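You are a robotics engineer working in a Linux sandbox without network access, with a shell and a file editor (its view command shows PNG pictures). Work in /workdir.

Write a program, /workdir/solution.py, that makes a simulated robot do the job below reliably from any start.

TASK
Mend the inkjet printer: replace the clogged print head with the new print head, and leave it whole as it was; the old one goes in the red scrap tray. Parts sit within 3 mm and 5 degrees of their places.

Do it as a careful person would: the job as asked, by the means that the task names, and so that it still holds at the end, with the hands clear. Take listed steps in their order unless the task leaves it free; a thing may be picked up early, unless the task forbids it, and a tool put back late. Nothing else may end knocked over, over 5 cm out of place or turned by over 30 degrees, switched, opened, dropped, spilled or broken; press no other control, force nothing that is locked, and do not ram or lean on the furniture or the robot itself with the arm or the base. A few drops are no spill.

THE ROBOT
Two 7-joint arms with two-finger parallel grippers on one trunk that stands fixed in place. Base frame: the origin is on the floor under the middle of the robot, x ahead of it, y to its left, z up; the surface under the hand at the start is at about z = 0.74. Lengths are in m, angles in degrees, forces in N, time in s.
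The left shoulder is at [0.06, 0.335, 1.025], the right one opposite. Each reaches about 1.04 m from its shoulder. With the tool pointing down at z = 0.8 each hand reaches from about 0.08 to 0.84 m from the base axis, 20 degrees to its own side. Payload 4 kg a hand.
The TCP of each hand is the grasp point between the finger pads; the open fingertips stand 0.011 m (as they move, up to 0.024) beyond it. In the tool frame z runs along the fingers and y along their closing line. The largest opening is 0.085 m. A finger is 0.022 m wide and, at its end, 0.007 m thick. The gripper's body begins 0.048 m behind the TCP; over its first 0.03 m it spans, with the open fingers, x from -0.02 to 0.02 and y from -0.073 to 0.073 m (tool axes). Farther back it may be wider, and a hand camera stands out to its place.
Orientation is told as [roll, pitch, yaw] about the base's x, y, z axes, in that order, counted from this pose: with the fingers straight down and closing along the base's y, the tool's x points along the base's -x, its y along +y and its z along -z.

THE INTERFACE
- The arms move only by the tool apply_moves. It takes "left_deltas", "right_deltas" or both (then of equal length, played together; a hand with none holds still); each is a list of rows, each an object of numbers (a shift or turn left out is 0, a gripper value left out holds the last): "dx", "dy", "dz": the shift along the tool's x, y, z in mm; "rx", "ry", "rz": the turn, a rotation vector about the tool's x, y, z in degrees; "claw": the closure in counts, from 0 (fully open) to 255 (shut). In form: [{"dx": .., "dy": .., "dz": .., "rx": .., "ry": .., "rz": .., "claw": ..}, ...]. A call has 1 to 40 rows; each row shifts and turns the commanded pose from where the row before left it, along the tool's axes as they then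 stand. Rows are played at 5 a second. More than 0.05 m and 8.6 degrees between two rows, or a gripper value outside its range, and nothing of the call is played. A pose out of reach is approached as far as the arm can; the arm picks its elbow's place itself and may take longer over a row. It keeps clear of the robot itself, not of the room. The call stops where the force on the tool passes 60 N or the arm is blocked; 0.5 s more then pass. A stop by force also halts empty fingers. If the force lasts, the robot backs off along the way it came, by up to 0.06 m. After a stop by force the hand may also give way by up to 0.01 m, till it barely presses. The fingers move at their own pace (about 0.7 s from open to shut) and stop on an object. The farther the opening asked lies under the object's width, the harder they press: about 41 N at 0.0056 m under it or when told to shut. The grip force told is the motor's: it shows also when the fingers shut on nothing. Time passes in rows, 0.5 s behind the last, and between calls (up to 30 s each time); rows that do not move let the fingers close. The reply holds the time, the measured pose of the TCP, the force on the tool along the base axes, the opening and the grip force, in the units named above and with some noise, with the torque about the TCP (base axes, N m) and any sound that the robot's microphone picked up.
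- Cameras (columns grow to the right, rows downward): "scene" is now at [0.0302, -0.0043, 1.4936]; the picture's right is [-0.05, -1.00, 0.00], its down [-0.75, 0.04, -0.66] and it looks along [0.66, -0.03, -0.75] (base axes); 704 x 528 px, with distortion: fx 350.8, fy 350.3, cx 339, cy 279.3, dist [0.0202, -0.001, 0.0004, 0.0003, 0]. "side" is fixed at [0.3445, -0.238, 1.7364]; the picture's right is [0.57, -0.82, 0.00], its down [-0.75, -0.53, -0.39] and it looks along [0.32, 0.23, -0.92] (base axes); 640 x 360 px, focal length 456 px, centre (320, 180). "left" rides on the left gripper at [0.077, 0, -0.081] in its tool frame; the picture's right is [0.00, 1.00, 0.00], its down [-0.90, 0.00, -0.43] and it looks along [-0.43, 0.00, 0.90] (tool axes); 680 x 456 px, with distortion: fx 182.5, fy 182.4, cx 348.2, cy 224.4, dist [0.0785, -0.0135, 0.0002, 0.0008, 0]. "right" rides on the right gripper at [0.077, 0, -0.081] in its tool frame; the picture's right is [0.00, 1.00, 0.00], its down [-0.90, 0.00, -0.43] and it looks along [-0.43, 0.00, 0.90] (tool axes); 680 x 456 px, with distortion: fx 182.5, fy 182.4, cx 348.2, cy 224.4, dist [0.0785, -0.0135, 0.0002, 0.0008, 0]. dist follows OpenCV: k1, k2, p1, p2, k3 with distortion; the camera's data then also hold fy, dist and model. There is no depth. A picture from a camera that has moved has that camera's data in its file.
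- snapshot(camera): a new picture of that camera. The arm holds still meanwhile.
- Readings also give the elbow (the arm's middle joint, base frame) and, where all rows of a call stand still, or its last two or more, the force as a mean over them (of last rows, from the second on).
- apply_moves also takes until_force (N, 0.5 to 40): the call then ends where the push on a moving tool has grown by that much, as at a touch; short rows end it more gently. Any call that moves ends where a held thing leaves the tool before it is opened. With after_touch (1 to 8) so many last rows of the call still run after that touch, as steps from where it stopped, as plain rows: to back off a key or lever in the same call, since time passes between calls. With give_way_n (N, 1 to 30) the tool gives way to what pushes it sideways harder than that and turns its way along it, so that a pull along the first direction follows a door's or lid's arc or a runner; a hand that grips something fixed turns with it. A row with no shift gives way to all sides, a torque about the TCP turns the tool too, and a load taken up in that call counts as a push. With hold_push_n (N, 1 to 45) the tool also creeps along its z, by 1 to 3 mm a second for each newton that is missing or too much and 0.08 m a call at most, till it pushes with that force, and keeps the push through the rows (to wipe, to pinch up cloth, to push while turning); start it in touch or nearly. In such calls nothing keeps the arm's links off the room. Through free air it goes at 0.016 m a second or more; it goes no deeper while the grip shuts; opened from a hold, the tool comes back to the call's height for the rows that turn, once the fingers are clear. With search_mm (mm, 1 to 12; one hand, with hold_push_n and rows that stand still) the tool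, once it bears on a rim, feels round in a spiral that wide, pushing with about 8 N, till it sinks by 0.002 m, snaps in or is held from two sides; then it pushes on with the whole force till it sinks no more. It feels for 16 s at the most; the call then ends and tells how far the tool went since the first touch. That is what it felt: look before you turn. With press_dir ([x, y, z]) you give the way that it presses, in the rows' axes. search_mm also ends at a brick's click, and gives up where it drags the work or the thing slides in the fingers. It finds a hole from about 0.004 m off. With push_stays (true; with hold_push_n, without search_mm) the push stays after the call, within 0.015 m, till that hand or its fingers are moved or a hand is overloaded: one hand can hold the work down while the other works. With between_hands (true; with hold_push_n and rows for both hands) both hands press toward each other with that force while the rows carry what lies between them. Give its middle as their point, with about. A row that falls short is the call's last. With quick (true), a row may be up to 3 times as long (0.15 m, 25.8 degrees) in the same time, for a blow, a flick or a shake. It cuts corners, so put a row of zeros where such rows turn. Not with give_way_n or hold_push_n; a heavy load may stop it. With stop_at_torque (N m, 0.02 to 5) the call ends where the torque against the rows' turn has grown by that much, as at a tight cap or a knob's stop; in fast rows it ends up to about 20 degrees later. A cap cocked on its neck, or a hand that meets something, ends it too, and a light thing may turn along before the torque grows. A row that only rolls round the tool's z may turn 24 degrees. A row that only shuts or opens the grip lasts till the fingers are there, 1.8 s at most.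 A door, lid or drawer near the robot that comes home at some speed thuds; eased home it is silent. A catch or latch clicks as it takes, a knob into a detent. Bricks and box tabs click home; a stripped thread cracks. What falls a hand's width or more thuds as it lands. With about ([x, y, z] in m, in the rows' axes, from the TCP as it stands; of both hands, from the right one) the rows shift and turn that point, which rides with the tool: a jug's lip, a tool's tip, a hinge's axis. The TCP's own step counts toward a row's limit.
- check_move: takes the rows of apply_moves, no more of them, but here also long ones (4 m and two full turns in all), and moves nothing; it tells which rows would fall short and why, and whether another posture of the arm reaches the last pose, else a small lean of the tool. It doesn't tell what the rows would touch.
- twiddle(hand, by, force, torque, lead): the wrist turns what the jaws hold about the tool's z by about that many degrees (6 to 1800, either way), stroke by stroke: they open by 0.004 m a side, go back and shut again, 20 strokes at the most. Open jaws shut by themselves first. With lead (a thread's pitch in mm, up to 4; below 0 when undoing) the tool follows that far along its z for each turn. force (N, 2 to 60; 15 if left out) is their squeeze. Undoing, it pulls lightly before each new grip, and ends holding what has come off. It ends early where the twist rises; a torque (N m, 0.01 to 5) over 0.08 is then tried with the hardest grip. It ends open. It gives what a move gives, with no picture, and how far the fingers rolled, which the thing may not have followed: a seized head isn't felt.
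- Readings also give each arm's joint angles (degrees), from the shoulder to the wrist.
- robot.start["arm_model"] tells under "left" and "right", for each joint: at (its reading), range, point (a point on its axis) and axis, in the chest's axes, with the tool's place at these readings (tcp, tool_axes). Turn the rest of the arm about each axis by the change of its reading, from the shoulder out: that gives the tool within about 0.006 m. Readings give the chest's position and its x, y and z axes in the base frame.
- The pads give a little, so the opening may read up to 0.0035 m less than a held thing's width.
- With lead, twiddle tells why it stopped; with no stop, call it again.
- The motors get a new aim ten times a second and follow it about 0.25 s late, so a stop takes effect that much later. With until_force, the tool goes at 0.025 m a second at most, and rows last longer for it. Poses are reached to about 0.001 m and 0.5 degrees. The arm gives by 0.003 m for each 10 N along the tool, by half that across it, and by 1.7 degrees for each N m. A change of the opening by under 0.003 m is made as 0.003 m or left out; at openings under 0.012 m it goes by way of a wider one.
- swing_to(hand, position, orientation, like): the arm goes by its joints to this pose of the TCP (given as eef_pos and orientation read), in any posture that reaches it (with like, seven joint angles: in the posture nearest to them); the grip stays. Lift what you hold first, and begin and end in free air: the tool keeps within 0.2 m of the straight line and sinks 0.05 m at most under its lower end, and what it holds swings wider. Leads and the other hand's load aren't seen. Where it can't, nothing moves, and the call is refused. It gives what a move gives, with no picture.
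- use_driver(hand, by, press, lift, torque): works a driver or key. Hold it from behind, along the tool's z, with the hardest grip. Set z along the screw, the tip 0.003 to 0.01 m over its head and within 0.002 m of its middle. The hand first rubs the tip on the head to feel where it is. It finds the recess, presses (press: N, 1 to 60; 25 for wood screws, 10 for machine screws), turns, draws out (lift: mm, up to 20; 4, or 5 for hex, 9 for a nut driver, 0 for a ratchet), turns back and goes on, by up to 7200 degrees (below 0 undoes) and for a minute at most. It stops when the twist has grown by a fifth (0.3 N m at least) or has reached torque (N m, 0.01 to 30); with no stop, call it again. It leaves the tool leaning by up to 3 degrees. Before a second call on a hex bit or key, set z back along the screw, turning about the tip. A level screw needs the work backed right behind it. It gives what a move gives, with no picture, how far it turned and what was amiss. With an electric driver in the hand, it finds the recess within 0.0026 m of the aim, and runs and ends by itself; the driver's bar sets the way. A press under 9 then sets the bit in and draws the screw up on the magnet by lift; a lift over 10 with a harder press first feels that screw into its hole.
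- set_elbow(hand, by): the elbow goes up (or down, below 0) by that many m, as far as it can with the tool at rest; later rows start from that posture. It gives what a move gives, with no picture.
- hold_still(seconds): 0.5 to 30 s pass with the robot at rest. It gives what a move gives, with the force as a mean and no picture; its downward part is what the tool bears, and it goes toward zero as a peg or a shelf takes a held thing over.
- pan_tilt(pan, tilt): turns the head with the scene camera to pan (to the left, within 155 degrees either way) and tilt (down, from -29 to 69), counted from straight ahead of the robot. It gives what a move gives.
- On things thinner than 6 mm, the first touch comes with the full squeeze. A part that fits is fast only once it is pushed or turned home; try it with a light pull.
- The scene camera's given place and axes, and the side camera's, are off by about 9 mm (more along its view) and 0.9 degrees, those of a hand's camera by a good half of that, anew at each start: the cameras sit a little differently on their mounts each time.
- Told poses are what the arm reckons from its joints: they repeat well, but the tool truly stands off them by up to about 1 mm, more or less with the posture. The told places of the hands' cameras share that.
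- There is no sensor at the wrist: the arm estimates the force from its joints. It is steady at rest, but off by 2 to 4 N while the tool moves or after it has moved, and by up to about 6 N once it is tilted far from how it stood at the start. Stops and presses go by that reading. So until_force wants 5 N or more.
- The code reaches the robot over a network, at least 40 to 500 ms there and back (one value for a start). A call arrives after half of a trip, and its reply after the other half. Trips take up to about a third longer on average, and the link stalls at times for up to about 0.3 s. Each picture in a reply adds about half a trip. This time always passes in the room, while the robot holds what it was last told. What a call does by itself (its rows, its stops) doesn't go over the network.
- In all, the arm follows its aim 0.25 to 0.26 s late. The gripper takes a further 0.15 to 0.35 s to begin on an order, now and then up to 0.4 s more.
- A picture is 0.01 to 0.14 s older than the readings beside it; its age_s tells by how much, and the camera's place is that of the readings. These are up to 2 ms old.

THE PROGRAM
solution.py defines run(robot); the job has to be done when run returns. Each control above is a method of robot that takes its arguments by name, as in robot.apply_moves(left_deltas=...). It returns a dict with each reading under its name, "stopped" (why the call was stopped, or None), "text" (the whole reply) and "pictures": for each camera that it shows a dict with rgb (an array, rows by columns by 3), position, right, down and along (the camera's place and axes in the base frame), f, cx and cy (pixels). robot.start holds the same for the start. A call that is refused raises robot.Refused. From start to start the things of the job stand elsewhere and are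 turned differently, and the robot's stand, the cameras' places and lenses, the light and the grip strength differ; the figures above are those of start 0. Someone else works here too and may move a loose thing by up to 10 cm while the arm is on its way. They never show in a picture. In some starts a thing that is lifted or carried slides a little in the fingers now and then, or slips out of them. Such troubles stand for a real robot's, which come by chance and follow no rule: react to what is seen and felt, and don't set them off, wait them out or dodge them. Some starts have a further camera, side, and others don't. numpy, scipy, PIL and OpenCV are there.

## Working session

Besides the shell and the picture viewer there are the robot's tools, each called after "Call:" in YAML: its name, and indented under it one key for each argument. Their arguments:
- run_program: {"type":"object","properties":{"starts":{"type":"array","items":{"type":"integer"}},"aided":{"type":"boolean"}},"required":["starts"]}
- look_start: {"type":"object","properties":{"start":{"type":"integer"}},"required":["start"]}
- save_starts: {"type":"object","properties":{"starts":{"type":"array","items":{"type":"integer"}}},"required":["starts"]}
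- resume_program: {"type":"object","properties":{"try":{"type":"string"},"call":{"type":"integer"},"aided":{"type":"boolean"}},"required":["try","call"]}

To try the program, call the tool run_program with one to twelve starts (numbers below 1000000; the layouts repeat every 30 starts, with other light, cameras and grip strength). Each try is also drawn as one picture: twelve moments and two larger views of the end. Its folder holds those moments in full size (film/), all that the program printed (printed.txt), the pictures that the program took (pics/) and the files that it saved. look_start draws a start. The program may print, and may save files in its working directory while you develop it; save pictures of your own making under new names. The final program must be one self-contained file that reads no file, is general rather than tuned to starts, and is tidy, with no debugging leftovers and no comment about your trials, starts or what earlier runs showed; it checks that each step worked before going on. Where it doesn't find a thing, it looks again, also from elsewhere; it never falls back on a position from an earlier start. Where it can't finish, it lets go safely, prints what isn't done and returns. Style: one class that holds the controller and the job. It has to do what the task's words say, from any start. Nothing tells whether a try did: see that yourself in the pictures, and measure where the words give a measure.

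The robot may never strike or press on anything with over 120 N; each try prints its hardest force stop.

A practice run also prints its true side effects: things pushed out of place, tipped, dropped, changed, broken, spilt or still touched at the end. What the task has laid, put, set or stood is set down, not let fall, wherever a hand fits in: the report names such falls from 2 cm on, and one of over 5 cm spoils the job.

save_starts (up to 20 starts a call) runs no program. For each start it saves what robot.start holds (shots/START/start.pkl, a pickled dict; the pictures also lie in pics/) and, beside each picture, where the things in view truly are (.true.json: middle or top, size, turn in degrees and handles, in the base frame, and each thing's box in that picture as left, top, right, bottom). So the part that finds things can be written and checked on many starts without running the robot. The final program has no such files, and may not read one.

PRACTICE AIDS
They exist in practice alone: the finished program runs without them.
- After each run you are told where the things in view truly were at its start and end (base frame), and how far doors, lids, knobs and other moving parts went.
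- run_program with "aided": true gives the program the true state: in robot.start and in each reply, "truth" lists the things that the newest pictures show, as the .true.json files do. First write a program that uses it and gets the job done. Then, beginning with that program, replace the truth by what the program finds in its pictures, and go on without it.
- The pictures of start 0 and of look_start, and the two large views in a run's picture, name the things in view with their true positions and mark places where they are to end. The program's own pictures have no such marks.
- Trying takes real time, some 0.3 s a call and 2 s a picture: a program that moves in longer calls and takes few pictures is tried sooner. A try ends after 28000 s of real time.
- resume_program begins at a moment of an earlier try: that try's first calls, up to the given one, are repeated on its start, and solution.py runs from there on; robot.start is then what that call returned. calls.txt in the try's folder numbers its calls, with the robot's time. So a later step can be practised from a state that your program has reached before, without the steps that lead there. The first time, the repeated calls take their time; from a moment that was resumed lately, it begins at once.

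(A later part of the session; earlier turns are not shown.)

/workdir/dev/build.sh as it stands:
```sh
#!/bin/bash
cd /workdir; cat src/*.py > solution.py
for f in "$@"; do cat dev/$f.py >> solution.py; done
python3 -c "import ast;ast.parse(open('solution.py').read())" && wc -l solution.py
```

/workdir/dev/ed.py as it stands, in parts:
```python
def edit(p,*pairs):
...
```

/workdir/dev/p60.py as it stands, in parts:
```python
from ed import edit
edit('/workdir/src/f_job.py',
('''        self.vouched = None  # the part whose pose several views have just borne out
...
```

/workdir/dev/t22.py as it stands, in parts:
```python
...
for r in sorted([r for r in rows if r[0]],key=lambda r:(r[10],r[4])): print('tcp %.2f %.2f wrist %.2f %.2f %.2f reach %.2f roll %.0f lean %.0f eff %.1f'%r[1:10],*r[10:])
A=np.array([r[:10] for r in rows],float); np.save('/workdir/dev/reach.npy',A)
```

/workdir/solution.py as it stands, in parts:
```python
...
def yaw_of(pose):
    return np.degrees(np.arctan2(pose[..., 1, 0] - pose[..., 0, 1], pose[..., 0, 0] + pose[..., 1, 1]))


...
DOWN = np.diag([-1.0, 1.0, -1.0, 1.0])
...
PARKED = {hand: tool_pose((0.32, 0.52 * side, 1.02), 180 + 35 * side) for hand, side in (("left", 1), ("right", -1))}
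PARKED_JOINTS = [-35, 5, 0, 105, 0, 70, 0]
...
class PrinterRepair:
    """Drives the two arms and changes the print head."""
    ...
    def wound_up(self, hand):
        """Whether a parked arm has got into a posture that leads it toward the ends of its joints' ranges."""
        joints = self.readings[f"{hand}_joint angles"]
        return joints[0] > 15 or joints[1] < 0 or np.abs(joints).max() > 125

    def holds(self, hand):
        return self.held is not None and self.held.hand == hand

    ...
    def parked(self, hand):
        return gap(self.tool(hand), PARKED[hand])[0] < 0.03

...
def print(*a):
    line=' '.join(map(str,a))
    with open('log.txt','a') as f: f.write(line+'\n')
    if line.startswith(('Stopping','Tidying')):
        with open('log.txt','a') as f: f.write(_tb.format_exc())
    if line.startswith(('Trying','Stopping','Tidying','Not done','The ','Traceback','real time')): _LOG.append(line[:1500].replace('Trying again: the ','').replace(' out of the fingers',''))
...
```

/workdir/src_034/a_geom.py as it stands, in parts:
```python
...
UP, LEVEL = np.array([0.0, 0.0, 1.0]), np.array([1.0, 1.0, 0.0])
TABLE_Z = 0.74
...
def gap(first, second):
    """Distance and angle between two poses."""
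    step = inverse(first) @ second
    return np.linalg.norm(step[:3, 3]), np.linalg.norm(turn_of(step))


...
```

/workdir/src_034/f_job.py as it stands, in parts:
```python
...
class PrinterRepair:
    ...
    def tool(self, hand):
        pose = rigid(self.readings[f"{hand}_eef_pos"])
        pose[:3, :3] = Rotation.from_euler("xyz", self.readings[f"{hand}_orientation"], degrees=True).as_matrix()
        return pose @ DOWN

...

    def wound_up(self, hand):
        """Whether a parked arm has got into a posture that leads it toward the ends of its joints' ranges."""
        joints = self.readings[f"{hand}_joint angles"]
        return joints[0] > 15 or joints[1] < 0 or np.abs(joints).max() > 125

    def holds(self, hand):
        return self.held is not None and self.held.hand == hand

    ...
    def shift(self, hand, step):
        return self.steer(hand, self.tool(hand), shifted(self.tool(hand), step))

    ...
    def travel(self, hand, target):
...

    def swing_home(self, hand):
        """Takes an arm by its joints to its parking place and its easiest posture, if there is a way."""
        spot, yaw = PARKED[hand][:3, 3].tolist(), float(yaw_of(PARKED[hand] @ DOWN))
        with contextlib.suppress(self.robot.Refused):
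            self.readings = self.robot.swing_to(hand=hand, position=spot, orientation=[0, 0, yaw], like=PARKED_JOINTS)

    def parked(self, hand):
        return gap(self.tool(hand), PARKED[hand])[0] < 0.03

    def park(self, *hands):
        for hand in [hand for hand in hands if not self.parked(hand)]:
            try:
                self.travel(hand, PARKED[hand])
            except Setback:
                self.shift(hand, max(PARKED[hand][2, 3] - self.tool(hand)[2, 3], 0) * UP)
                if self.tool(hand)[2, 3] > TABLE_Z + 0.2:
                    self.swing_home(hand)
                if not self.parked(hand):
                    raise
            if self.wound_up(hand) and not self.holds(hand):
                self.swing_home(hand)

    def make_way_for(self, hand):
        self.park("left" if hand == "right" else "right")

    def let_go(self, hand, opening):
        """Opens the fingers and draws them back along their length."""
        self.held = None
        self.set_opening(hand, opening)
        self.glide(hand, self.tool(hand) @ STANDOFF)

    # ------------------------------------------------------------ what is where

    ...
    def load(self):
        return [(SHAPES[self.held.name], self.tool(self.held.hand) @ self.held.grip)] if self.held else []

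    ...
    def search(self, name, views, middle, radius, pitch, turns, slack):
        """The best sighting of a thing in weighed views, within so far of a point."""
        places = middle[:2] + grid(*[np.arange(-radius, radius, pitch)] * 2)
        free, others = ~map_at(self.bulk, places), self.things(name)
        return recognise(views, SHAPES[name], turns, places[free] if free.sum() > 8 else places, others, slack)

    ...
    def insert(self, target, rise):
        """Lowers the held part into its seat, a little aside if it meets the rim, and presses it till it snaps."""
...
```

```bash
cd /workdir; sed -n '1,6p;110,122p' runs/034_start91/calls.txt; grep -c swing runs/034_start91/calls.txt; md5sum runs/034_start91/solution.py; cat runs/036_start91/calls.txt | tail -n 6; cat > dev/cont.py <<'EOF'


def run(robot):
    job=PrinterRepair(robot)
    _bi.print(job.wound_up("left"), job.parked("left"), job.holds("left"))
    hand="left"
    spot, yaw = PARKED[hand][:3, 3].tolist(), float(yaw_of(PARKED[hand] @ DOWN))
    _bi.print(spot,yaw)
    for k in range(4):
        try:
            r=robot.swing_to(hand=hand, position=spot, orientation=[0, 0, yaw], like=PARKED_JOINTS); _bi.print(r['t'],r['left_joint angles']); break
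        except robot.Refused as e: _bi.print('REFUSED',e)
EOF
dev/build.sh debug cont
```

```text
1 8.1 s swing_to
2 16.2 s swing_to
3 17.4 s pan_tilt
4 17.6 s snapshot
5 20.9 s apply_moves
6 21.4 s check_move
110 307.5 s apply_moves
111 308.9 s apply_moves
112 310.9 s apply_moves
113 311.1 s snapshot
114 313.1 s check_move
115 315.6 s apply_moves
116 318.5 s apply_moves
117 321.8 s apply_moves
118 323.7 s apply_moves
119 325.2 s apply_moves
120 325.7 s check_move
121 330.0 s apply_moves
122 330.1 s snapshot
2
7d47ce39af964fc5f1ff661261e79b1f  runs/034_start91/solution.py
117 321.8 s apply_moves
118 323.7 s apply_moves
119 335.7 s swing_to
120 337.5 s swing_to
121 339.9 s swing_to
122 342.5 s swing_to
1681 solution.py
```

Call:
resume_program:
  try: "034_start91"
  call: 118

```text
start 91: the program ran to its end; ended at 336 s after 1 calls; force stops 0; side effects: inkjet was pushed out of place; picture: runs/037_start91/film.png
truly, at the start (base frame, m): new print head middle [0.696, 0.09, 0.765], turned -49.0 degrees; black ink cartridge middle [0.621, -0.174, 0.85], turned -90.0 degrees; colour ink cartridge middle [0.621, -0.201, 0.85], turned -90.0 degrees; clogged print head middle [0.616, -0.19, 0.835], turned -90.0 degrees; scrap tray top [0.57, 0.105, 0.744], turned -90.0 degrees; red scrap tray middle [0.57, 0.105, 0.755], turned -90.0 degrees; inkjet printer middle [0.64, -0.19, 0.802], turned -90.0 degrees
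truly, at the end (base frame, m): new print head middle [0.696, 0.09, 0.765], turned -49.0 degrees; black ink cartridge middle [0.565, -0.195, 0.85], turned -90.0 degrees; colour ink cartridge middle [0.352, -0.365, 0.766], turned 60.0 degrees; clogged print head middle [0.559, -0.212, 0.835], turned -90.0 degrees; scrap tray top [0.57, 0.105, 0.744], turned -90.0 degrees; key cap middle [0.523, -0.611, 0.746], turned -116.0 degrees; key cap middle [0.527, -0.663, 0.746], turned -79.0 degrees; key cap middle [0.582, -0.612, 0.746], turned -125.0 degrees; key cap middle [0.578, -0.665, 0.746], turned -107.0 degrees; key cap middle [0.633, -0.612, 0.746], turned -59.0 degrees; key cap middle [0.632, -0.666, 0.746], turned -59.0 degrees
True True False
[0.32, 0.52, 1.02] -145.0
335.8 [-39.1, 4.0, -2.8, 107.5, 0.1, 68.4, 1.4]
```

```bash
cd /workdir; cat > dev/cont.py <<'EOF'


def run(robot):
    hand="left"
    spot, yaw = PARKED[hand][:3, 3].tolist(), float(yaw_of(PARKED[hand] @ DOWN))
    bad=[-94.5, 45.8, -107.0, 106.2, -136.6, -90.4, 125.9]
    out=[]
    def sw(like,tag):
        for k in range(5):
            try:
                r=robot.swing_to(hand=hand, position=spot, orientation=[0, 0, yaw], like=like); out.append('%s %s %s'%(tag,r['t'],[round(j) for j in r['left_joint angles']])); return
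            except robot.Refused as e: out.append('%s REFUSED %s'%(tag,str(e)[:200]))
    for k in range(12):
        sw(PARKED_JOINTS,'home'); sw(bad,'bad')
    _bi.print('\n'.join(out))
EOF
dev/build.sh debug cont
```

```text
1684 solution.py
```

Call:
resume_program:
  try: "034_start91"
  call: 118

```text
start 91: the program ran to its end; ended at 632 s after 30 calls; force stops 0; side effects: inkjet was pushed out of place; picture: runs/038_start91/film.png
truly, at the start (base frame, m): new print head middle [0.696, 0.09, 0.765], turned -49.0 degrees; black ink cartridge middle [0.621, -0.174, 0.85], turned -90.0 degrees; colour ink cartridge middle [0.621, -0.201, 0.85], turned -90.0 degrees; clogged print head middle [0.616, -0.19, 0.835], turned -90.0 degrees; scrap tray top [0.57, 0.105, 0.744], turned -90.0 degrees; red scrap tray middle [0.57, 0.105, 0.755], turned -90.0 degrees; inkjet printer middle [0.64, -0.19, 0.802], turned -90.0 degrees
truly, at the end (base frame, m): new print head middle [0.696, 0.09, 0.765], turned -49.0 degrees; black ink cartridge middle [0.565, -0.195, 0.85], turned -90.0 degrees; colour ink cartridge middle [0.352, -0.365, 0.766], turned 60.0 degrees; clogged print head middle [0.559, -0.212, 0.835], turned -90.0 degrees; scrap tray top [0.57, 0.105, 0.744], turned -90.0 degrees; key cap middle [0.523, -0.611, 0.746], turned -116.0 degrees; key cap middle [0.527, -0.663, 0.746], turned -79.0 degrees; key cap middle [0.582, -0.612, 0.746], turned -125.0 degrees; key cap middle [0.578, -0.665, 0.746], turned -107.0 degrees; key cap middle [0.633, -0.612, 0.746], turned -59.0 degrees; key cap middle [0.632, -0.666, 0.746], turned -59.0 degrees
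home 335.7 [-37, 4, -1, 107, 0, 68, 1]
bad REFUSED it found no way there; nothing moved
bad 349.2 [-94, 46, -108, 106, -136, -91, 125]
home 367.2 [-30, 4, 7, 108, 0, 68, 2]
bad 378.9 [-94, 46, -107, 106, -136, -91, 126]
home 392.1 [-40, 4, -4, 107, 0, 69, 2]
bad 405.7 [-94, 46, -107, 106, -136, -91, 126]
home 416.4 [-44, 4, -8, 107, 1, 69, 1]
bad 440.6 [-94, 46, -107, 106, -136, -91, 126]
home REFUSED it found no way there; nothing moved
home 459.1 [-37, 4, -1, 107, 0, 69, 1]
bad 469.5 [-94, 46, -107, 106, -136, -91, 126]
home 478.8 [-39, 4, -3, 107, 0, 69, 1]
bad 490.8 [-94, 46, -107, 106, -137, -90, 126]
home 503.7 [-39, 4, -3, 107, 0, 68, 1]
bad 515.1 [-94, 47, -108, 106, -136, -91, 125]
home 526.3 [-42, 4, -6, 107, 0, 69, 1]
bad 537.7 [-94, 46, -107, 106, -136, -91, 126]
home 549.2 [-38, 4, -2, 107, 0, 68, 2]
bad 559.1 [-94, 46, -107, 106, -136, -91, 126]
home REFUSED it found no way there; nothing moved
home REFUSED it found no way there; nothing moved
home REFUSED it found no way there; nothing moved
home 571.9 [-38, 4, -2, 107, 0, 69, 1]
bad 581.7 [-94, 46, -107, 106, -137, -91, 126]
home 596.7 [-45, 4, -9, 108, 1, 68, 1]
bad REFUSED it found no way there; nothing moved
bad 609.1 [-94, 46, -107, 106, -137, -90, 126]
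home 619.5 [-44, 4, -8, 107, 1, 68, 0]
bad 632.2 [-94, 46, -107, 106, -137, -90, 126]
```

```bash
cd /workdir; python3 - <<'EOF'
import glob,re,collections,numpy as np
old=lambda j: j[0]>15 or j[1]<0 or np.abs(j).max()>125
new=lambda j: min(j[1],j[5])<0 or not -125<j[2]<50
cnt=collections.Counter(); odd=set(); work=collections.Counter()
for f in glob.glob('runs/*/log.txt'):
    for l in open(f):
        m=re.search(r'#\d+ \w+ ([lr]) \d+ t [\d.]+ \[([^\]]*)\].* j \[([^\]]*)\]',l)
        if not m: continue
        p=np.array(eval(m[2])); j=np.array(eval(m[3]))
        if np.linalg.norm(abs(p)-(0.32,0.52,1.02))<0.01:
            cnt[m[1],bool(old(j)),bool(new(j))]+=1
            if old(j)!=new(j): odd.add((m[1],)+tuple(int(x) for x in j//5*5))
        else: work[m[1],bool(new(j))]+=1
print(cnt); print(sorted(odd)); print(work)
EOF
cat > dev/p61.py <<'EOF'
from ed import edit
edit('/workdir/src/f_job.py',
(('''    def wound_up(self, hand):
''','''    def holds(self, hand):'''),'''    def wound_up(self, hand):
        """Whether an arm has got into a posture that leads it toward the ends of its joints' ranges."""
        _, shoulder_bend, twist, _, _, wrist_bend, _ = self.readings[f"{hand}_joint angles"]
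        return min(shoulder_bend, wrist_bend) < 0 or not -125 < twist < 50

'''),
(('''    def swing_home(self, hand):
''','''    def let_go('''),'''    def swing_home(self, hand):
        """Takes an arm by its joints to its parking place and its easiest posture; a way is not always found."""
        pose = {"position": PARKED[hand][:3, 3].tolist(), "orientation": [0, 0, float(yaw_of(PARKED[hand] @ DOWN))]}
        for _ in range(8):
            with contextlib.suppress(self.robot.Refused):
                self.readings = self.robot.swing_to(hand=hand, like=PARKED_JOINTS, **pose)
                return

    def parked(self, hand):
        return gap(self.tool(hand), PARKED[hand])[0] < 0.03

    def park(self, *hands):
        for hand in hands:
            try:
                if not self.parked(hand):
                    self.travel(hand, PARKED[hand])
            except Setback:
                self.shift(hand, max(PARKED[hand][2, 3] - self.tool(hand)[2, 3], 0) * UP)
                if self.tool(hand)[2, 3] > TABLE_Z + 0.2:
                    self.swing_home(hand)
                if not self.parked(hand):
                    raise
            if self.wound_up(hand) and not self.holds(hand):
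                self.swing_home(hand)

    def make_way_for(self, hand):
        """Parks the other arm, and this one as well if it needs unwinding."""
        self.park("left" if hand == "right" else "right")
        if self.wound_up(hand) and not self.holds(hand):
            self.park(hand)

'''),
)
EOF
cd dev && python3 p61.py && cd .. && awk 'length>120' src/*.py; grep -n trial src/*.py
```

```text
Counter({('r', False, False): 865, ('l', False, False): 827, ('l', True, True): 77, ('l', False, True): 6})
[('l', 10, 0, 50, 105, -5, 65, 5), ('l', 15, 0, 55, 105, -5, 65, 5)]
Counter({('r', False): 9369, ('l', False): 2504, ('l', True): 952, ('r', True): 9})
src/c_views.py:103:        trial, _, seen = arrange(state)
src/c_views.py:104:        step = trial @ inverse(motion)
src/d_search.py:150:        trials = nudged(poses[:, None], moves[..., :3] * MM, moves[..., 3:])
src/d_search.py:151:        scores = evidence(views, shape, trials.reshape(-1, 4, 4), 200).reshape(len(poses), -1)
src/d_search.py:152:        poses = trials[np.arange(len(poses)), scores.argmax(1)]
```

```bash
cd /workdir; rm -rf src_039; cp -r src src_039; dev/build.sh debug drops
```

```text
1693 solution.py
```

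Call:
run_program:
  starts: [91,13,61,4,10,19,28,43]

```text
start 91: the program ran to its end; ended at 2178 s after 850 calls; force stops 0; side effects: none; picture: runs/039_start91/film.png
truly, at the start (base frame, m): new print head middle [0.696, 0.09, 0.765], turned -49.0 degrees; black ink cartridge middle [0.621, -0.174, 0.85], turned -90.0 degrees; colour ink cartridge middle [0.621, -0.201, 0.85], turned -90.0 degrees; clogged print head middle [0.616, -0.19, 0.835], turned -90.0 degrees; scrap tray top [0.57, 0.105, 0.744], turned -90.0 degrees; red scrap tray middle [0.57, 0.105, 0.755], turned -90.0 degrees; inkjet printer middle [0.64, -0.19, 0.802], turned -90.0 degrees
truly, at the end (base frame, m): new print head middle [0.616, -0.19, 0.835], turned -90.0 degrees; black ink cartridge middle [0.622, -0.174, 0.85], turned -90.0 degrees; colour ink cartridge middle [0.621, -0.201, 0.85], turned -90.0 degrees; clogged print head middle [0.568, 0.106, 0.769], turned 15.0 degrees; scrap tray top [0.57, 0.105, 0.744], turned -90.0 degrees; key cap middle [0.523, -0.611, 0.746], turned -116.0 degrees; key cap middle [0.527, -0.663, 0.746], turned -79.0 degrees; key cap middle [0.582, -0.612, 0.746], turned -125.0 degrees; key cap middle [0.578, -0.665, 0.746], turned -107.0 degrees; key cap middle [0.633, -0.612, 0.746], turned -59.0 degrees; key cap middle [0.632, -0.666, 0.746], turned -59.0 degrees
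colour cartridge TESTDROP. | colour cartridge slipped. | colour cartridge slipped. | colour cartridge slipped. | new head TESTDROP. | black cartridge TESTDROP. | black cartridge lay too tight for the fingers. | black cartridge is not where it was. | black cartridge has slid in the fingers. | black cartridge lies another way round. | colour cartridge TESTDROP. | colour cartridge slipped. | The new head and both cartridges are seated, and the old head lies in the tray. | real time 2443 s, cpu 611 s

start 13: the program ran to its end; ended at 1266 s after 538 calls; force stops 0; side effects: none; picture: runs/039_start13/film.png
truly, at the start (base frame, m): new print head middle [0.789, 0.153, 0.765], turned 16.0 degrees; black ink cartridge middle [0.671, -0.124, 0.85], turned -90.0 degrees; colour ink cartridge middle [0.671, -0.151, 0.85], turned -90.0 degrees; clogged print head middle [0.666, -0.14, 0.835], turned -90.0 degrees; scrap tray top [0.62, 0.155, 0.744], turned -90.0 degrees; inkjet printer middle [0.69, -0.14, 0.802], turned -90.0 degrees; red scrap tray middle [0.62, 0.155, 0.755], turned -90.0 degrees; key cap middle [0.573, -0.561, 0.746], turned -116.0 degrees
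truly, at the end (base frame, m): new print head middle [0.669, -0.143, 0.835], turned -92.0 degrees; black ink cartridge middle [0.674, -0.127, 0.85], turned -92.0 degrees; colour ink cartridge middle [0.674, -0.154, 0.85], turned -91.0 degrees; clogged print head middle [0.618, 0.155, 0.769], turned 180.0 degrees; scrap tray top [0.62, 0.155, 0.744], turned -90.0 degrees; key cap middle [0.573, -0.561, 0.746], turned -116.0 degrees; key cap middle [0.577, -0.613, 0.746], turned -79.0 degrees; key cap middle [0.632, -0.562, 0.746], turned -125.0 degrees; key cap middle [0.628, -0.615, 0.746], turned -107.0 degrees
colour cartridge TESTDROP. | black cartridge TESTDROP. | black cartridge is not where it was. | fingers missed the new head. | colour cartridge TESTDROP. | colour cartridge is not where it was. | The new head and both cartridges are seated, and the old head lies in the tray. | real time 1610 s, cpu 330 s

start 61: the program ran to its end; ended at 1208 s after 518 calls; force stops 0; side effects: none; picture: runs/039_start61/film.png
truly, at the start (base frame, m): new print head middle [0.696, 0.09, 0.765], turned -49.0 degrees; black ink cartridge middle [0.621, -0.174, 0.85], turned -90.0 degrees; colour ink cartridge middle [0.621, -0.201, 0.85], turned -90.0 degrees; clogged print head middle [0.616, -0.19, 0.835], turned -90.0 degrees; scrap tray top [0.57, 0.105, 0.744], turned -90.0 degrees; red scrap tray middle [0.57, 0.105, 0.755], turned -90.0 degrees; inkjet printer middle [0.64, -0.19, 0.802], turned -90.0 degrees
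truly, at the end (base frame, m): new print head middle [0.616, -0.191, 0.835], turned -90.0 degrees; black ink cartridge middle [0.621, -0.175, 0.85], turned -90.0 degrees; colour ink cartridge middle [0.621, -0.202, 0.85], turned -90.0 degrees; clogged print head middle [0.571, 0.105, 0.769], turned 30.0 degrees; scrap tray top [0.57, 0.105, 0.744], turned -90.0 degrees; key cap middle [0.523, -0.611, 0.746], turned -116.0 degrees; key cap middle [0.527, -0.663, 0.746], turned -79.0 degrees; key cap middle [0.582, -0.612, 0.746], turned -125.0 degrees; key cap middle [0.578, -0.665, 0.746], turned -107.0 degrees; key cap middle [0.633, -0.612, 0.746], turned -59.0 degrees; key cap middle [0.632, -0.666, 0.746], turned -59.0 degrees
black cartridge TESTDROP. | old head TESTDROP. | new head TESTDROP. | new head is not where it was. | black cartridge TESTDROP. | colour cartridge TESTDROP. | The new head and both cartridges are seated, and the old head lies in the tray. | real time 1561 s, cpu 350 s

start 4: the program ran to its end; ended at 1244 s after 540 calls; force stops 0; side effects: none; picture: runs/039_start4/film.png
truly, at the start (base frame, m): new print head middle [0.71, 0.175, 0.765], turned -101.0 degrees; black ink cartridge middle [0.621, -0.124, 0.85], turned -90.0 degrees; colour ink cartridge middle [0.621, -0.151, 0.85], turned -90.0 degrees; clogged print head middle [0.616, -0.14, 0.835], turned -90.0 degrees; scrap tray top [0.57, 0.155, 0.744], turned -90.0 degrees; red scrap tray middle [0.57, 0.155, 0.755], turned -90.0 degrees; inkjet printer middle [0.64, -0.14, 0.802], turned -90.0 degrees
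truly, at the end (base frame, m): new print head middle [0.617, -0.142, 0.835], turned -92.0 degrees; black ink cartridge middle [0.623, -0.126, 0.85], turned -92.0 degrees; colour ink cartridge middle [0.622, -0.154, 0.85], turned -92.0 degrees; clogged print head middle [0.569, 0.157, 0.769], turned -30.0 degrees; scrap tray top [0.57, 0.155, 0.744], turned -90.0 degrees; key cap middle [0.523, -0.561, 0.746], turned -116.0 degrees; key cap middle [0.527, -0.613, 0.746], turned -79.0 degrees; key cap middle [0.582, -0.562, 0.746], turned -125.0 degrees; key cap middle [0.578, -0.615, 0.746], turned -107.0 degrees; key cap middle [0.633, -0.562, 0.746], turned -59.0 degrees; key cap middle [0.632, -0.616, 0.746], turned -59.0 degrees
black cartridge TESTDROP. | black cartridge is not where it was. | old head TESTDROP. | new head TESTDROP. | colour cartridge TESTDROP. | colour cartridge lies another way round. | The new head and both cartridges are seated, and the old head lies in the tray. | real time 1550 s, cpu 305 s

start 10: the program ran to its end; ended at 1532 s after 614 calls; force stops 0; side effects: none; picture: runs/039_start10/film.png
truly, at the start (base frame, m): new print head middle [0.774, 0.086, 0.765], turned -125.0 degrees; black ink cartridge middle [0.671, -0.224, 0.85], turned -90.0 degrees; colour ink cartridge middle [0.671, -0.251, 0.85], turned -90.0 degrees; clogged print head middle [0.666, -0.24, 0.835], turned -90.0 degrees; scrap tray top [0.62, 0.055, 0.744], turned -90.0 degrees; red scrap tray middle [0.62, 0.055, 0.755], turned -90.0 degrees; inkjet printer middle [0.69, -0.24, 0.802], turned -90.0 degrees
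truly, at the end (base frame, m): new print head middle [0.666, -0.239, 0.835], turned -90.0 degrees; black ink cartridge middle [0.671, -0.223, 0.85], turned -90.0 degrees; colour ink cartridge middle [0.671, -0.251, 0.85], turned -89.0 degrees; clogged print head middle [0.621, 0.058, 0.769], turned -30.0 degrees; scrap tray top [0.62, 0.055, 0.744], turned -90.0 degrees; key cap middle [0.573, -0.661, 0.746], turned -116.0 degrees; key cap middle [0.577, -0.713, 0.746], turned -79.0 degrees; key cap middle [0.632, -0.662, 0.746], turned -125.0 degrees
black cartridge TESTDROP. | old head TESTDROP. | new head TESTDROP. | black cartridge TESTDROP. | black cartridge slipped. | colour cartridge slipped. | The new head and both cartridges are seated, and the old head lies in the tray. | real time 1943 s, cpu 489 s

start 19: the program ran to its end; ended at 1127 s after 437 calls; force stops 0; side effects: none; picture: runs/039_start19/film.png
truly, at the start (base frame, m): new print head middle [0.749, 0.149, 0.765], turned 179.0 degrees; black ink cartridge middle [0.621, -0.074, 0.85], turned -90.0 degrees; colour ink cartridge middle [0.621, -0.101, 0.85], turned -90.0 degrees; clogged print head middle [0.616, -0.09, 0.835], turned -90.0 degrees; scrap tray top [0.616, 0.229, 0.744], turned 28.0 degrees; inkjet printer middle [0.64, -0.09, 0.802], turned -90.0 degrees; red scrap tray middle [0.616, 0.229, 0.755], turned 28.0 degrees; key cap middle [0.523, -0.511, 0.746], turned -116.0 degrees; key cap middle [0.582, -0.512, 0.746], turned -125.0 degrees; key cap middle [0.633, -0.512, 0.746], turned -59.0 degrees
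truly, at the end (base frame, m): new print head middle [0.619, -0.096, 0.835], turned -92.0 degrees; black ink cartridge middle [0.625, -0.08, 0.85], turned -92.0 degrees; colour ink cartridge middle [0.624, -0.107, 0.85], turned -91.0 degrees; clogged print head middle [0.616, 0.229, 0.769], turned 164.0 degrees; scrap tray top [0.616, 0.229, 0.744], turned 28.0 degrees; key cap middle [0.523, -0.511, 0.746], turned -116.0 degrees; key cap middle [0.527, -0.563, 0.746], turned -79.0 degrees; key cap middle [0.578, -0.565, 0.746], turned -107.0 degrees; key cap middle [0.582, -0.512, 0.746], turned -125.0 degrees; key cap middle [0.633, -0.512, 0.746], turned -59.0 degrees; key cap middle [0.632, -0.566, 0.746], turned -59.0 degrees
black cartridge TESTDROP. | old head TESTDROP. | fingers missed the new head. | new head TESTDROP. | colour cartridge TESTDROP. | The new head and both cartridges are seated, and the old head lies in the tray. | real time 1396 s, cpu 256 s

start 28: the program ran to its end; ended at 1241 s after 530 calls; force stops 0; side effects: none; picture: runs/039_start28/film.png
truly, at the start (base frame, m): new print head middle [0.778, 0.112, 0.765], turned 39.0 degrees; black ink cartridge middle [0.671, -0.124, 0.85], turned -90.0 degrees; colour ink cartridge middle [0.671, -0.151, 0.85], turned -90.0 degrees; clogged print head middle [0.666, -0.14, 0.835], turned -90.0 degrees; scrap tray top [0.62, 0.155, 0.744], turned -90.0 degrees; red scrap tray middle [0.62, 0.155, 0.755], turned -90.0 degrees
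truly, at the end (base frame, m): new print head middle [0.668, -0.143, 0.835], turned -91.0 degrees; black ink cartridge middle [0.673, -0.127, 0.85], turned -91.0 degrees; colour ink cartridge middle [0.673, -0.154, 0.85], turned -92.0 degrees; clogged print head middle [0.648, 0.146, 0.776], turned -71.0 degrees; scrap tray top [0.62, 0.155, 0.744], turned -90.0 degrees; key cap middle [0.573, -0.561, 0.746], turned -116.0 degrees; key cap middle [0.577, -0.613, 0.746], turned -79.0 degrees; key cap middle [0.632, -0.562, 0.746], turned -125.0 degrees; key cap middle [0.628, -0.615, 0.746], turned -107.0 degrees
colour cartridge TESTDROP. | black cartridge TESTDROP. | old head TESTDROP. | new head slipped. | new head TESTDROP. | black cartridge TESTDROP. | colour cartridge TESTDROP. | The new head and both cartridges are seated, and the old head lies in the tray. | real time 1635 s, cpu 342 s

start 43: the program ran to its end; ended at 1563 s after 590 calls; force stops 0; side effects: none; picture: runs/039_start43/film.png
truly, at the start (base frame, m): new print head middle [0.789, 0.153, 0.765], turned 16.0 degrees; black ink cartridge middle [0.671, -0.124, 0.85], turned -90.0 degrees; colour ink cartridge middle [0.671, -0.151, 0.85], turned -90.0 degrees; clogged print head middle [0.666, -0.14, 0.835], turned -90.0 degrees; scrap tray top [0.62, 0.155, 0.744], turned -90.0 degrees; red scrap tray middle [0.62, 0.155, 0.755], turned -90.0 degrees; inkjet printer middle [0.69, -0.14, 0.802], turned -90.0 degrees; key cap middle [0.573, -0.561, 0.746], turned -116.0 degrees; key cap middle [0.632, -0.562, 0.746], turned -125.0 degrees
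truly, at the end (base frame, m): new print head middle [0.664, -0.147, 0.835], turned -92.0 degrees; black ink cartridge middle [0.669, -0.131, 0.85], turned -92.0 degrees; colour ink cartridge middle [0.668, -0.159, 0.85], turned -92.0 degrees; clogged print head middle [0.621, 0.155, 0.769], turned -74.0 degrees; scrap tray top [0.62, 0.155, 0.744], turned -90.0 degrees; key cap middle [0.573, -0.561, 0.746], turned -116.0 degrees; key cap middle [0.577, -0.613, 0.746], turned -79.0 degrees; key cap middle [0.632, -0.562, 0.746], turned -125.0 degrees; key cap middle [0.628, -0.615, 0.746], turned -107.0 degrees
colour cartridge TESTDROP. | colour cartridge slipped. | colour cartridge slipped. | colour cartridge slipped. | colour cartridge lies another way round. | old head TESTDROP. | black cartridge TESTDROP. | colour cartridge slipped. | The new head and both cartridges are seated, and the old head lies in the tray. | real time 1756 s, cpu 334 s
```

```bash
cd /workdir; for d in runs/039_*; do echo "$d swings $(grep -c ' swing ' $d/log.txt) checks $(grep -c CHECK $d/log.txt) min elbow $(grep -o ' e [0-9.]*' $d/log.txt | awk '{print $2}' | awk '$1>0.8' | sort -n | head -n 1) measured $(grep -c 'measured printer' $d/log.txt)"; done; grep -h " swing " runs/039_*/log.txt | cut -c1-190 | awk '$6>30' | head -n 20; grep -v "sighting\|twin\|fit share\|look \|#" runs/039_start28/log.txt | cut -c1-170 | grep -A22 "PICK old head" | head -n 50
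```

```text
runs/039_start10 swings 3 checks 0 min elbow 0.81 measured 3
runs/039_start13 swings 4 checks 0 min elbow 0.81 measured 3
runs/039_start19 swings 2 checks 0 min elbow 0.82 measured 3
runs/039_start28 swings 3 checks 0 min elbow 0.81 measured 3
runs/039_start4 swings 3 checks 0 min elbow 0.81 measured 3
runs/039_start43 swings 4 checks 0 min elbow 0.81 measured 3
runs/039_start61 swings 3 checks 0 min elbow 0.81 measured 3
runs/039_start91 swings 4 checks 0 min elbow 0.81 measured 3
      #504 swing l 0 t 1306.6 [0.3202, 0.5202, 1.0199] [-0.1, 0.3, -145.0] F [0.3, -2.0, -0.6] w 0.0687 j [-41, 4, -5, 108, 0, 68, 1] e 1.445   
      #223 swing l 0 t 546.3 [0.3198, 0.5202, 1.0203] [0.2, 0.0, -144.9] F [2.4, -1.9, 0.6] w 0.0688 j [-44, 4, -8, 107, 0, 69, 1] e 1.4441   
      #504 swing l 0 t 1193.0 [0.3199, 0.5201, 1.0198] [0.1, -0.2, -145.0] F [1.9, -1.9, -0.2] w 0.0688 j [-31, 4, 6, 108, -1, 69, 2] e 1.444   
      #462 swing r 0 t 1085.0 [0.3195, -0.5201, 1.02] [0.0, 0.2, 145.1] F [2.7, -1.4, -2.2] w 0.0469 j [-37, 4, 0, 108, 0, 68, 2] e 1.4451   
      #274 swing l 0 t 659.0 [0.32, 0.5199, 1.0194] [0.1, -0.1, -144.8] F [-0.2, 1.5, -0.5] w 0.0232 j [-36, 4, 1, 108, 0, 68, 2] e 1.444   
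      #132 swing r 0 t 385.9 [0.3199, -0.5197, 1.0205] [0.0, 0.0, 145.0] F [1.9, 0.2, -2.0] w 0.0688 j [-29, 4, 8, 108, 0, 69, 2] e 1.4448   
      #200 swing l 0 t 570.6 [0.3201, 0.52, 1.0203] [0.0, 0.1, -145.2] F [-0.4, -0.9, 1.9] w 0.0 j [-39, 4, -3, 107, 0, 68, 1] e 1.4448   
      #337 swing l 0 t 819.7 [0.3202, 0.5196, 1.02] [-0.1, 0.0, -145.0] F [-2.5, 0.8, -0.7] w 0.0255 j [-36, 4, 1, 108, 0, 68, 1] e 1.445   
      #235 swing l 0 t 631.2 [0.3201, 0.5193, 1.0198] [-0.1, 0.1, -145.1] F [1.7, 0.4, 3.3] w 0.0686 j [-37, 4, -1, 108, 0, 68, 1] e 1.4451   
      #769 swing l 0 t 1988.3 [0.3196, 0.5199, 1.0202] [0.0, 0.0, -145.1] F [-2.3, 0.4, 1.2] w 0.0686 j [-37, 4, -1, 107, 0, 68, 1] e 1.4451   
PICK old head tray right seating True w 8 gape 0.018 p[530.9, -193.6, 866.7] yaw 90.3 tilt 0.1 0.2 s
  confirm old head
  confirmed old head: p[558.4, -193.8, 835.0] yaw 0.3 tilt 0.1
  grip known old head: p[558.4, -193.8, 835.0] yaw 0.3 tilt 0.1
  grip seen  old head: p[558.3, -193.3, 834.0] yaw 0.3 tilt 0.6 | vs ref 1.1 mm 0.6 deg
PUT old head tray
Trying again: the old head TESTDROP.
HUNT ('old head', array([ 0.49401702, -0.17432822,  0.88410352]))
  found old head: p[492.9, -190.4, 851.8] yaw 0.4 tilt 56.1 41 s
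PICK old head tray right seating False w 52 gape 0.02 p[509.6, -190.3, 870.7] yaw -179.9 tilt 3.9 1.5 s
  confirm old head
  confirmed old head: p[494.1, -190.5, 851.8] yaw 0.4 tilt 57.7
  grip known old head: p[494.1, -190.5, 851.8] yaw 0.4 tilt 57.7
  grip seen  old head: p[495.4, -191.0, 852.5] yaw 0.4 tilt 57.5 | vs ref 1.5 mm 0.2 deg
PUT old head tray
  grip known old head: p[619.7, 158.3, 796.9] yaw 15.1 tilt 90.0
  grip seen  old head: p[620.1, 158.1, 798.6] yaw 15.2 tilt 88.8 | vs ref 0.5 mm 0.9 deg
  confirm tray
  confirmed tray: p[621.3, 154.8, 739.4] yaw -90.3 tilt 0.3
  confirm old head
  confirmed old head: p[619.9, 154.9, 775.6] yaw 14.1 tilt 90.1
PICK new head printer left seating False w 52 gape 0.02 p[774.5, 118.4, 766.0] yaw 128.0 tilt 15.3 1.9 s
  confirm new head
  confirmed new head: p[779.7, 112.3, 763.9] yaw 129.0 tilt 0.5
  grip known new head: p[779.7, 112.3, 763.9] yaw 129.0 tilt 0.5
  grip seen  new head: p[780.4, 112.1, 763.6] yaw 129.1 tilt 0.7 | vs ref 0.8 mm 0.2 deg
PUT new head printer
Trying again: the new head slipped out of the fingers.
HUNT ('new head', array([ 0.38747994, -0.05103715,  0.80614062]))
  found new head: p[404.8, -32.4, 764.5] yaw 106.1 tilt 0.2 54 s
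PICK new head printer right seating True w 8 gape 0.02 p[412.4, -59.3, 796.3] yaw -163.9 tilt 0.2 2.3 s
  confirm new head
```

View /workdir/runs/039_start28/film.png

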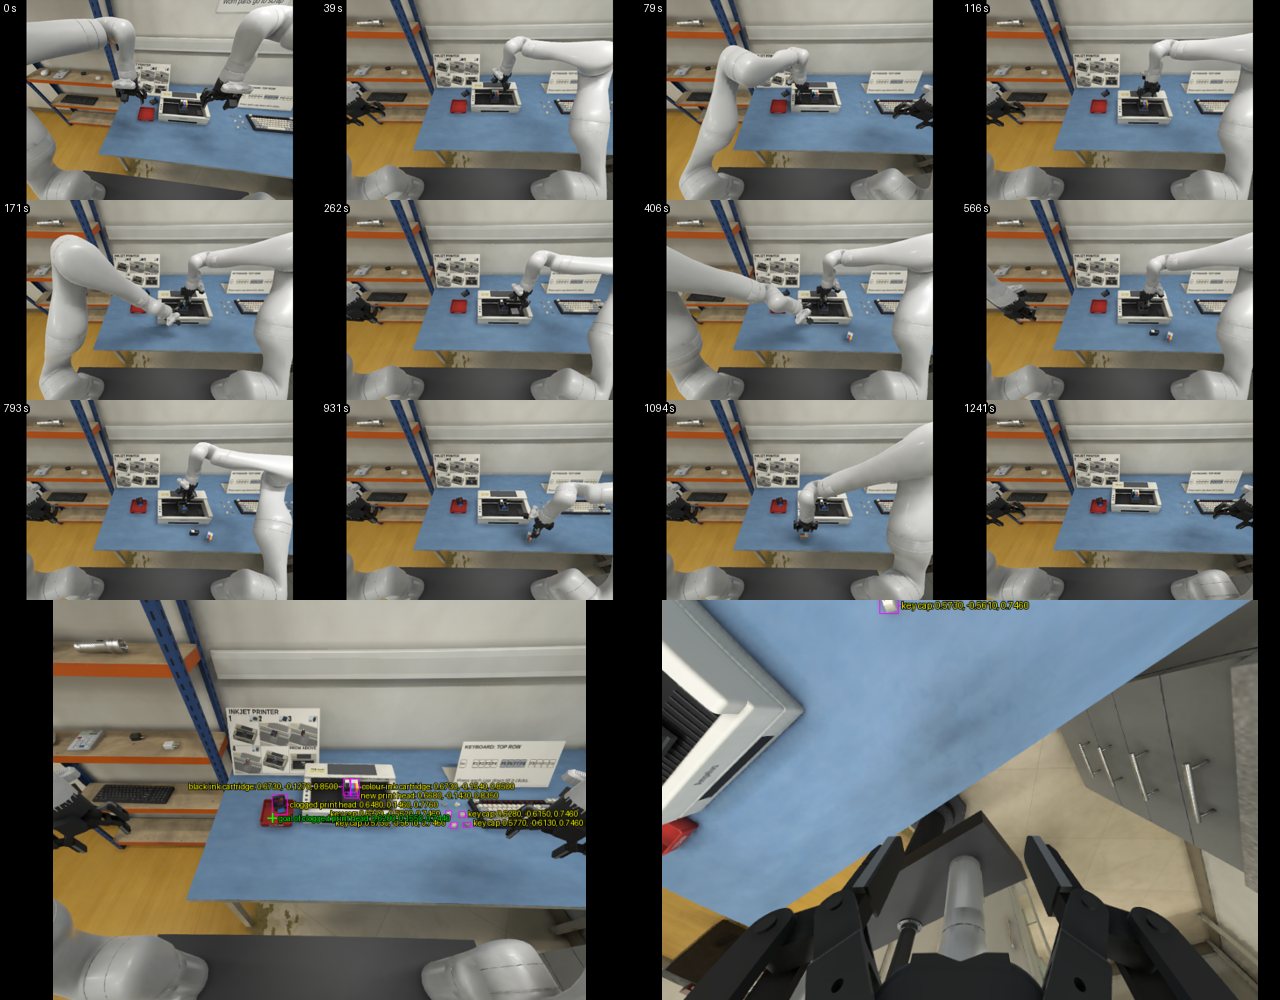

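```bash
cd /workdir; for d in runs/039_*; do echo "$d min elbow $(grep '#' $d/log.txt | grep -o '\] e [0-9.]*' | awk '{print $3}' | sort -n | head -n 1)"; done; n=$(grep -n "confirmed old head: p\[619.9" runs/039_start28/log.txt | cut -d: -f1); sed -n "$((n-12)),$((n+26))p" runs/039_start28/log.txt | cut -c1-200; grep "confirmed old head\|confirmed tray" runs/039_start28/log.txt | tail -n 3
```

```text
runs/039_start10 min elbow 1.1941
runs/039_start13 min elbow 1.095
runs/039_start19 min elbow 1.222
runs/039_start28 min elbow 0.975
runs/039_start4 min elbow 1.0541
runs/039_start43 min elbow 1.1449
runs/039_start61 min elbow 1.211
runs/039_start91 min elbow 0.9571
  grip seen  old head: p[620.1, 158.1, 798.6] yaw 15.2 tilt 88.8 | vs ref 0.5 mm 0.9 deg
  confirm tray
    sighting e 0.91 c 0.73 o 0.64 m 2.91 SURE p[621.3, 154.8, 739.4] yaw -90.3 tilt 0.3
  confirmed tray: p[621.3, 154.8, 739.4] yaw -90.3 tilt 0.3
      #285 apply r 3 t 642.1 [0.6248, 0.1544, 0.8225] [-0.7, 30.4, -165.2] F [2.4, 1.8, -4.4] w 0.053 j [29, 62, -40, 68, 73, 50, -75] e 1.2261   
      #286 apply r 13 t 644.6 [0.6242, 0.1551, 0.8018] [-0.4, 30.5, -165.2] F [1.3, 0.9, -3.2] w 0.053 j [30, 63, -39, 68, 74, 48, -77] e 1.217 {'until_force': 6} stopped in row 10 (right hand): the f
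      #287 apply r 6 t 645.9 [0.6241, 0.155, 0.8018] [-0.4, 30.5, -165.2] F [1.8, 1.2, -2.9] w 0.053 j [30, 63, -38, 68, 74, 48, -77] e 1.218 {'until_force': 6} stopped in row 3 (right hand): the forc
      #288 apply r 1 t 647.0 [0.6249, 0.155, 0.8016] [-0.3, 30.5, -164.8] F [1.6, 2.2, -4.1] w 0.0694 j [30, 63, -38, 68, 74, 48, -76] e 1.2169   
      #289 apply r 7 t 649.0 [0.5951, 0.1466, 0.8532] [-0.3, 30.5, -164.8] F [1.7, -0.7, -3.0] w 0.0694 j [29, 56, -40, 74, 71, 50, -77] e 1.261   
    look 046_right
  confirm old head
    sighting e 0.75 c 0.81 o 0.45 m 2.46 SURE p[619.9, 154.9, 775.6] yaw 14.1 tilt 90.1
  confirmed old head: p[619.9, 154.9, 775.6] yaw 14.1 tilt 90.1
PICK new head printer left seating False w 52 gape 0.02 p[774.5, 118.4, 766.0] yaw 128.0 tilt 15.3 1.9 s
      #292 apply r 11 t 654.7 [0.5064, -0.0666, 0.9136] [-6.1, 20.0, 178.0] F [2.5, 0.9, -1.7] w 0.0694 j [0, 34, -51, 105, 55, 45, -81] e 1.3742   
      #293 apply r 13 t 657.9 [0.387, -0.3602, 0.9868] [-4.4, 5.7, 157.0] F [1.6, -0.3, -4.0] w 0.0694 j [-77, 19, -85, 115, 21, 58, -39] e 1.4259   
      #294 apply r 9 t 660.2 [0.3205, -0.52, 1.0201] [0.0, -0.2, 144.9] F [1.5, -1.3, -1.0] w 0.0694 j [-100, 24, -86, 106, 24, 74, -28] e 1.4129   
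      #295 apply l 1 t 661.8 [0.3199, 0.5199, 1.0201] [0.2, 0.0, -144.7] F [0.1, -0.4, -0.1] w 0.0731 j [-36, 4, 1, 108, 0, 69, 2] e 1.4449   
      #297 apply l 25 t 667.5 [0.7656, 0.131, 0.8246] [0.2, 15.3, 128.4] F [-0.4, 0.6, -0.3] w 0.0731 j [4, 64, -22, 46, 12, 60, 35] e 1.212   
    look 047_left
  confirm new head
    sighting e 0.82 c 0.67 o 0.59 m 2.66 SURE p[779.7, 112.3, 763.9] yaw 129.0 tilt 0.5
  confirmed new head: p[779.7, 112.3, 763.9] yaw 129.0 tilt 0.5
      #299 apply l 3 t 669.9 [0.7657, 0.1292, 0.8227] [-0.3, 15.6, 128.8] F [-0.6, 0.1, -1.1] w 0.0731 j [4, 64, -22, 47, 12, 59, 34] e 1.215   
      #300 apply l 3 t 671.1 [0.7665, 0.1287, 0.8231] [0.1, 15.3, 128.9] F [1.3, 0.3, -0.9] w 0.0731 j [5, 64, -22, 46, 12, 60, 34] e 1.211   
      #301 apply l 20 t 675.6 [0.7771, 0.1161, 0.7649] [-0.1, 15.5, 129.2] F [0.9, -0.8, 1.2] w 0.0731 j [6, 70, -21, 44, 12, 56, 34] e 1.1718 {'until_force': 7}  
      #302 apply l 1 t 677.5 [0.7772, 0.1157, 0.7653] [-0.1, 15.5, 129.2] F [0.2, -0.2, 0.6] w 0.053 j [6, 70, -21, 44, 12, 56, 34] e 1.1731   
    look 048_left
  grip known new head: p[779.7, 112.3, 763.9] yaw 129.0 tilt 0.5
  grip seen  new head: p[780.4, 112.1, 763.6] yaw 129.1 tilt 0.7 | vs ref 0.8 mm 0.2 deg
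PUT new head printer
      #305 apply l 40 t 688.7 [0.3855, -0.0473, 0.8076] [-0.1, 15.2, 121.6] F [1.4, 1.3, 0.6] w 0.0054 j [40, 36, -11, 110, 12, 19, 0] e 1.365  stopped in row 38 (left hand): the held thing left the t
Trying again: the new head slipped out of the fingers.
HUNT ('new head', array([ 0.38747994, -0.05103715,  0.80614062]))
      #307 apply l 25 t 694.6 [0.3192, 0.5194, 1.0199] [-0.1, -0.1, -145.1] F [-0.5, -1.0, -0.1] w 0.0 j [-20, 4, 18, 108, -1, 69, 3] e 1.445   
      #308 apply r 1 t 695.7 [0.3206, -0.5199, 1.0202] [0.0, -0.2, 145.0] F [1.1, -0.7, -0.7] w 0.0853 j [-100, 24, -86, 106, 24, 74, -28] e 1.4131   
      #310 apply r 21 t 700.9 [0.3746, -0.0621, 0.8582] [-9.5, -2.5, 116.1] F [2.0, 0.8, -1.6] w 0.0853 j [11, 30, -40, 118, 36, 34, -139] e 1.393   
    look 049_right
      #313 apply r 19 t 705.5 [0.3877, -0.0517, 0.8601] [-0.2, 0.1, -139.2] F [0.6, -2.5, 0.6] w 0.0853 j [0, 49, -67, 104, 51, 63, -46] e 1.3039   
  confirmed tray: p[621.3, 154.8, 739.4] yaw -90.3 tilt 0.3
  confirmed old head: p[619.9, 154.9, 775.6] yaw 14.1 tilt 90.1
  confirmed tray: p[621.2, 155.2, 738.4] yaw -89.9 tilt 0.3
```

```bash
cd /workdir/dev; cat > /tmp/v.py <<'EOF'
import sys; sys.path.insert(0,'/workdir/dev')
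from replay import *
import cv2
d='/workdir/runs/039_start28/'
import glob
ims=[]
for tag in ['046_right','047_left','048_left','049_right','050_right','051_right']:
    p=load(d+tag+'.pkl'); im=p['rgb'].copy()
    P=np.array([0.6199,0.1549,0.7756])-np.array(p['position']); c=np.array([P@np.array(p[k]) for k in('right','down','along')])
    if c[2]>0:
        u=int(p['cx']+p['f']*c[0]/c[2]); v=int(p['cy']+p['f']*c[1]/c[2]); cv2.circle(im,(u,v),4,(0,255,0),-1)
    cv2.putText(im,tag+' t=%s'%p['rep']['t'],(5,20),0,0.7,(255,255,0),2); ims.append(im)
cv2.imwrite('/workdir/pics/v28.png',np.vstack([np.hstack(ims[:3]),np.hstack(ims[3:])])[...,::-1])
EOF
python3 /tmp/v.py; ls /workdir/runs/039_start28/film
```

```text
00_0s.png
01_39s.png
02_79s.png
03_116s.png
04_171s.png
05_262s.png
06_406s.png
07_566s.png
08_793s.png
09_931s.png
10_1094s.png
11_1241s.png
```

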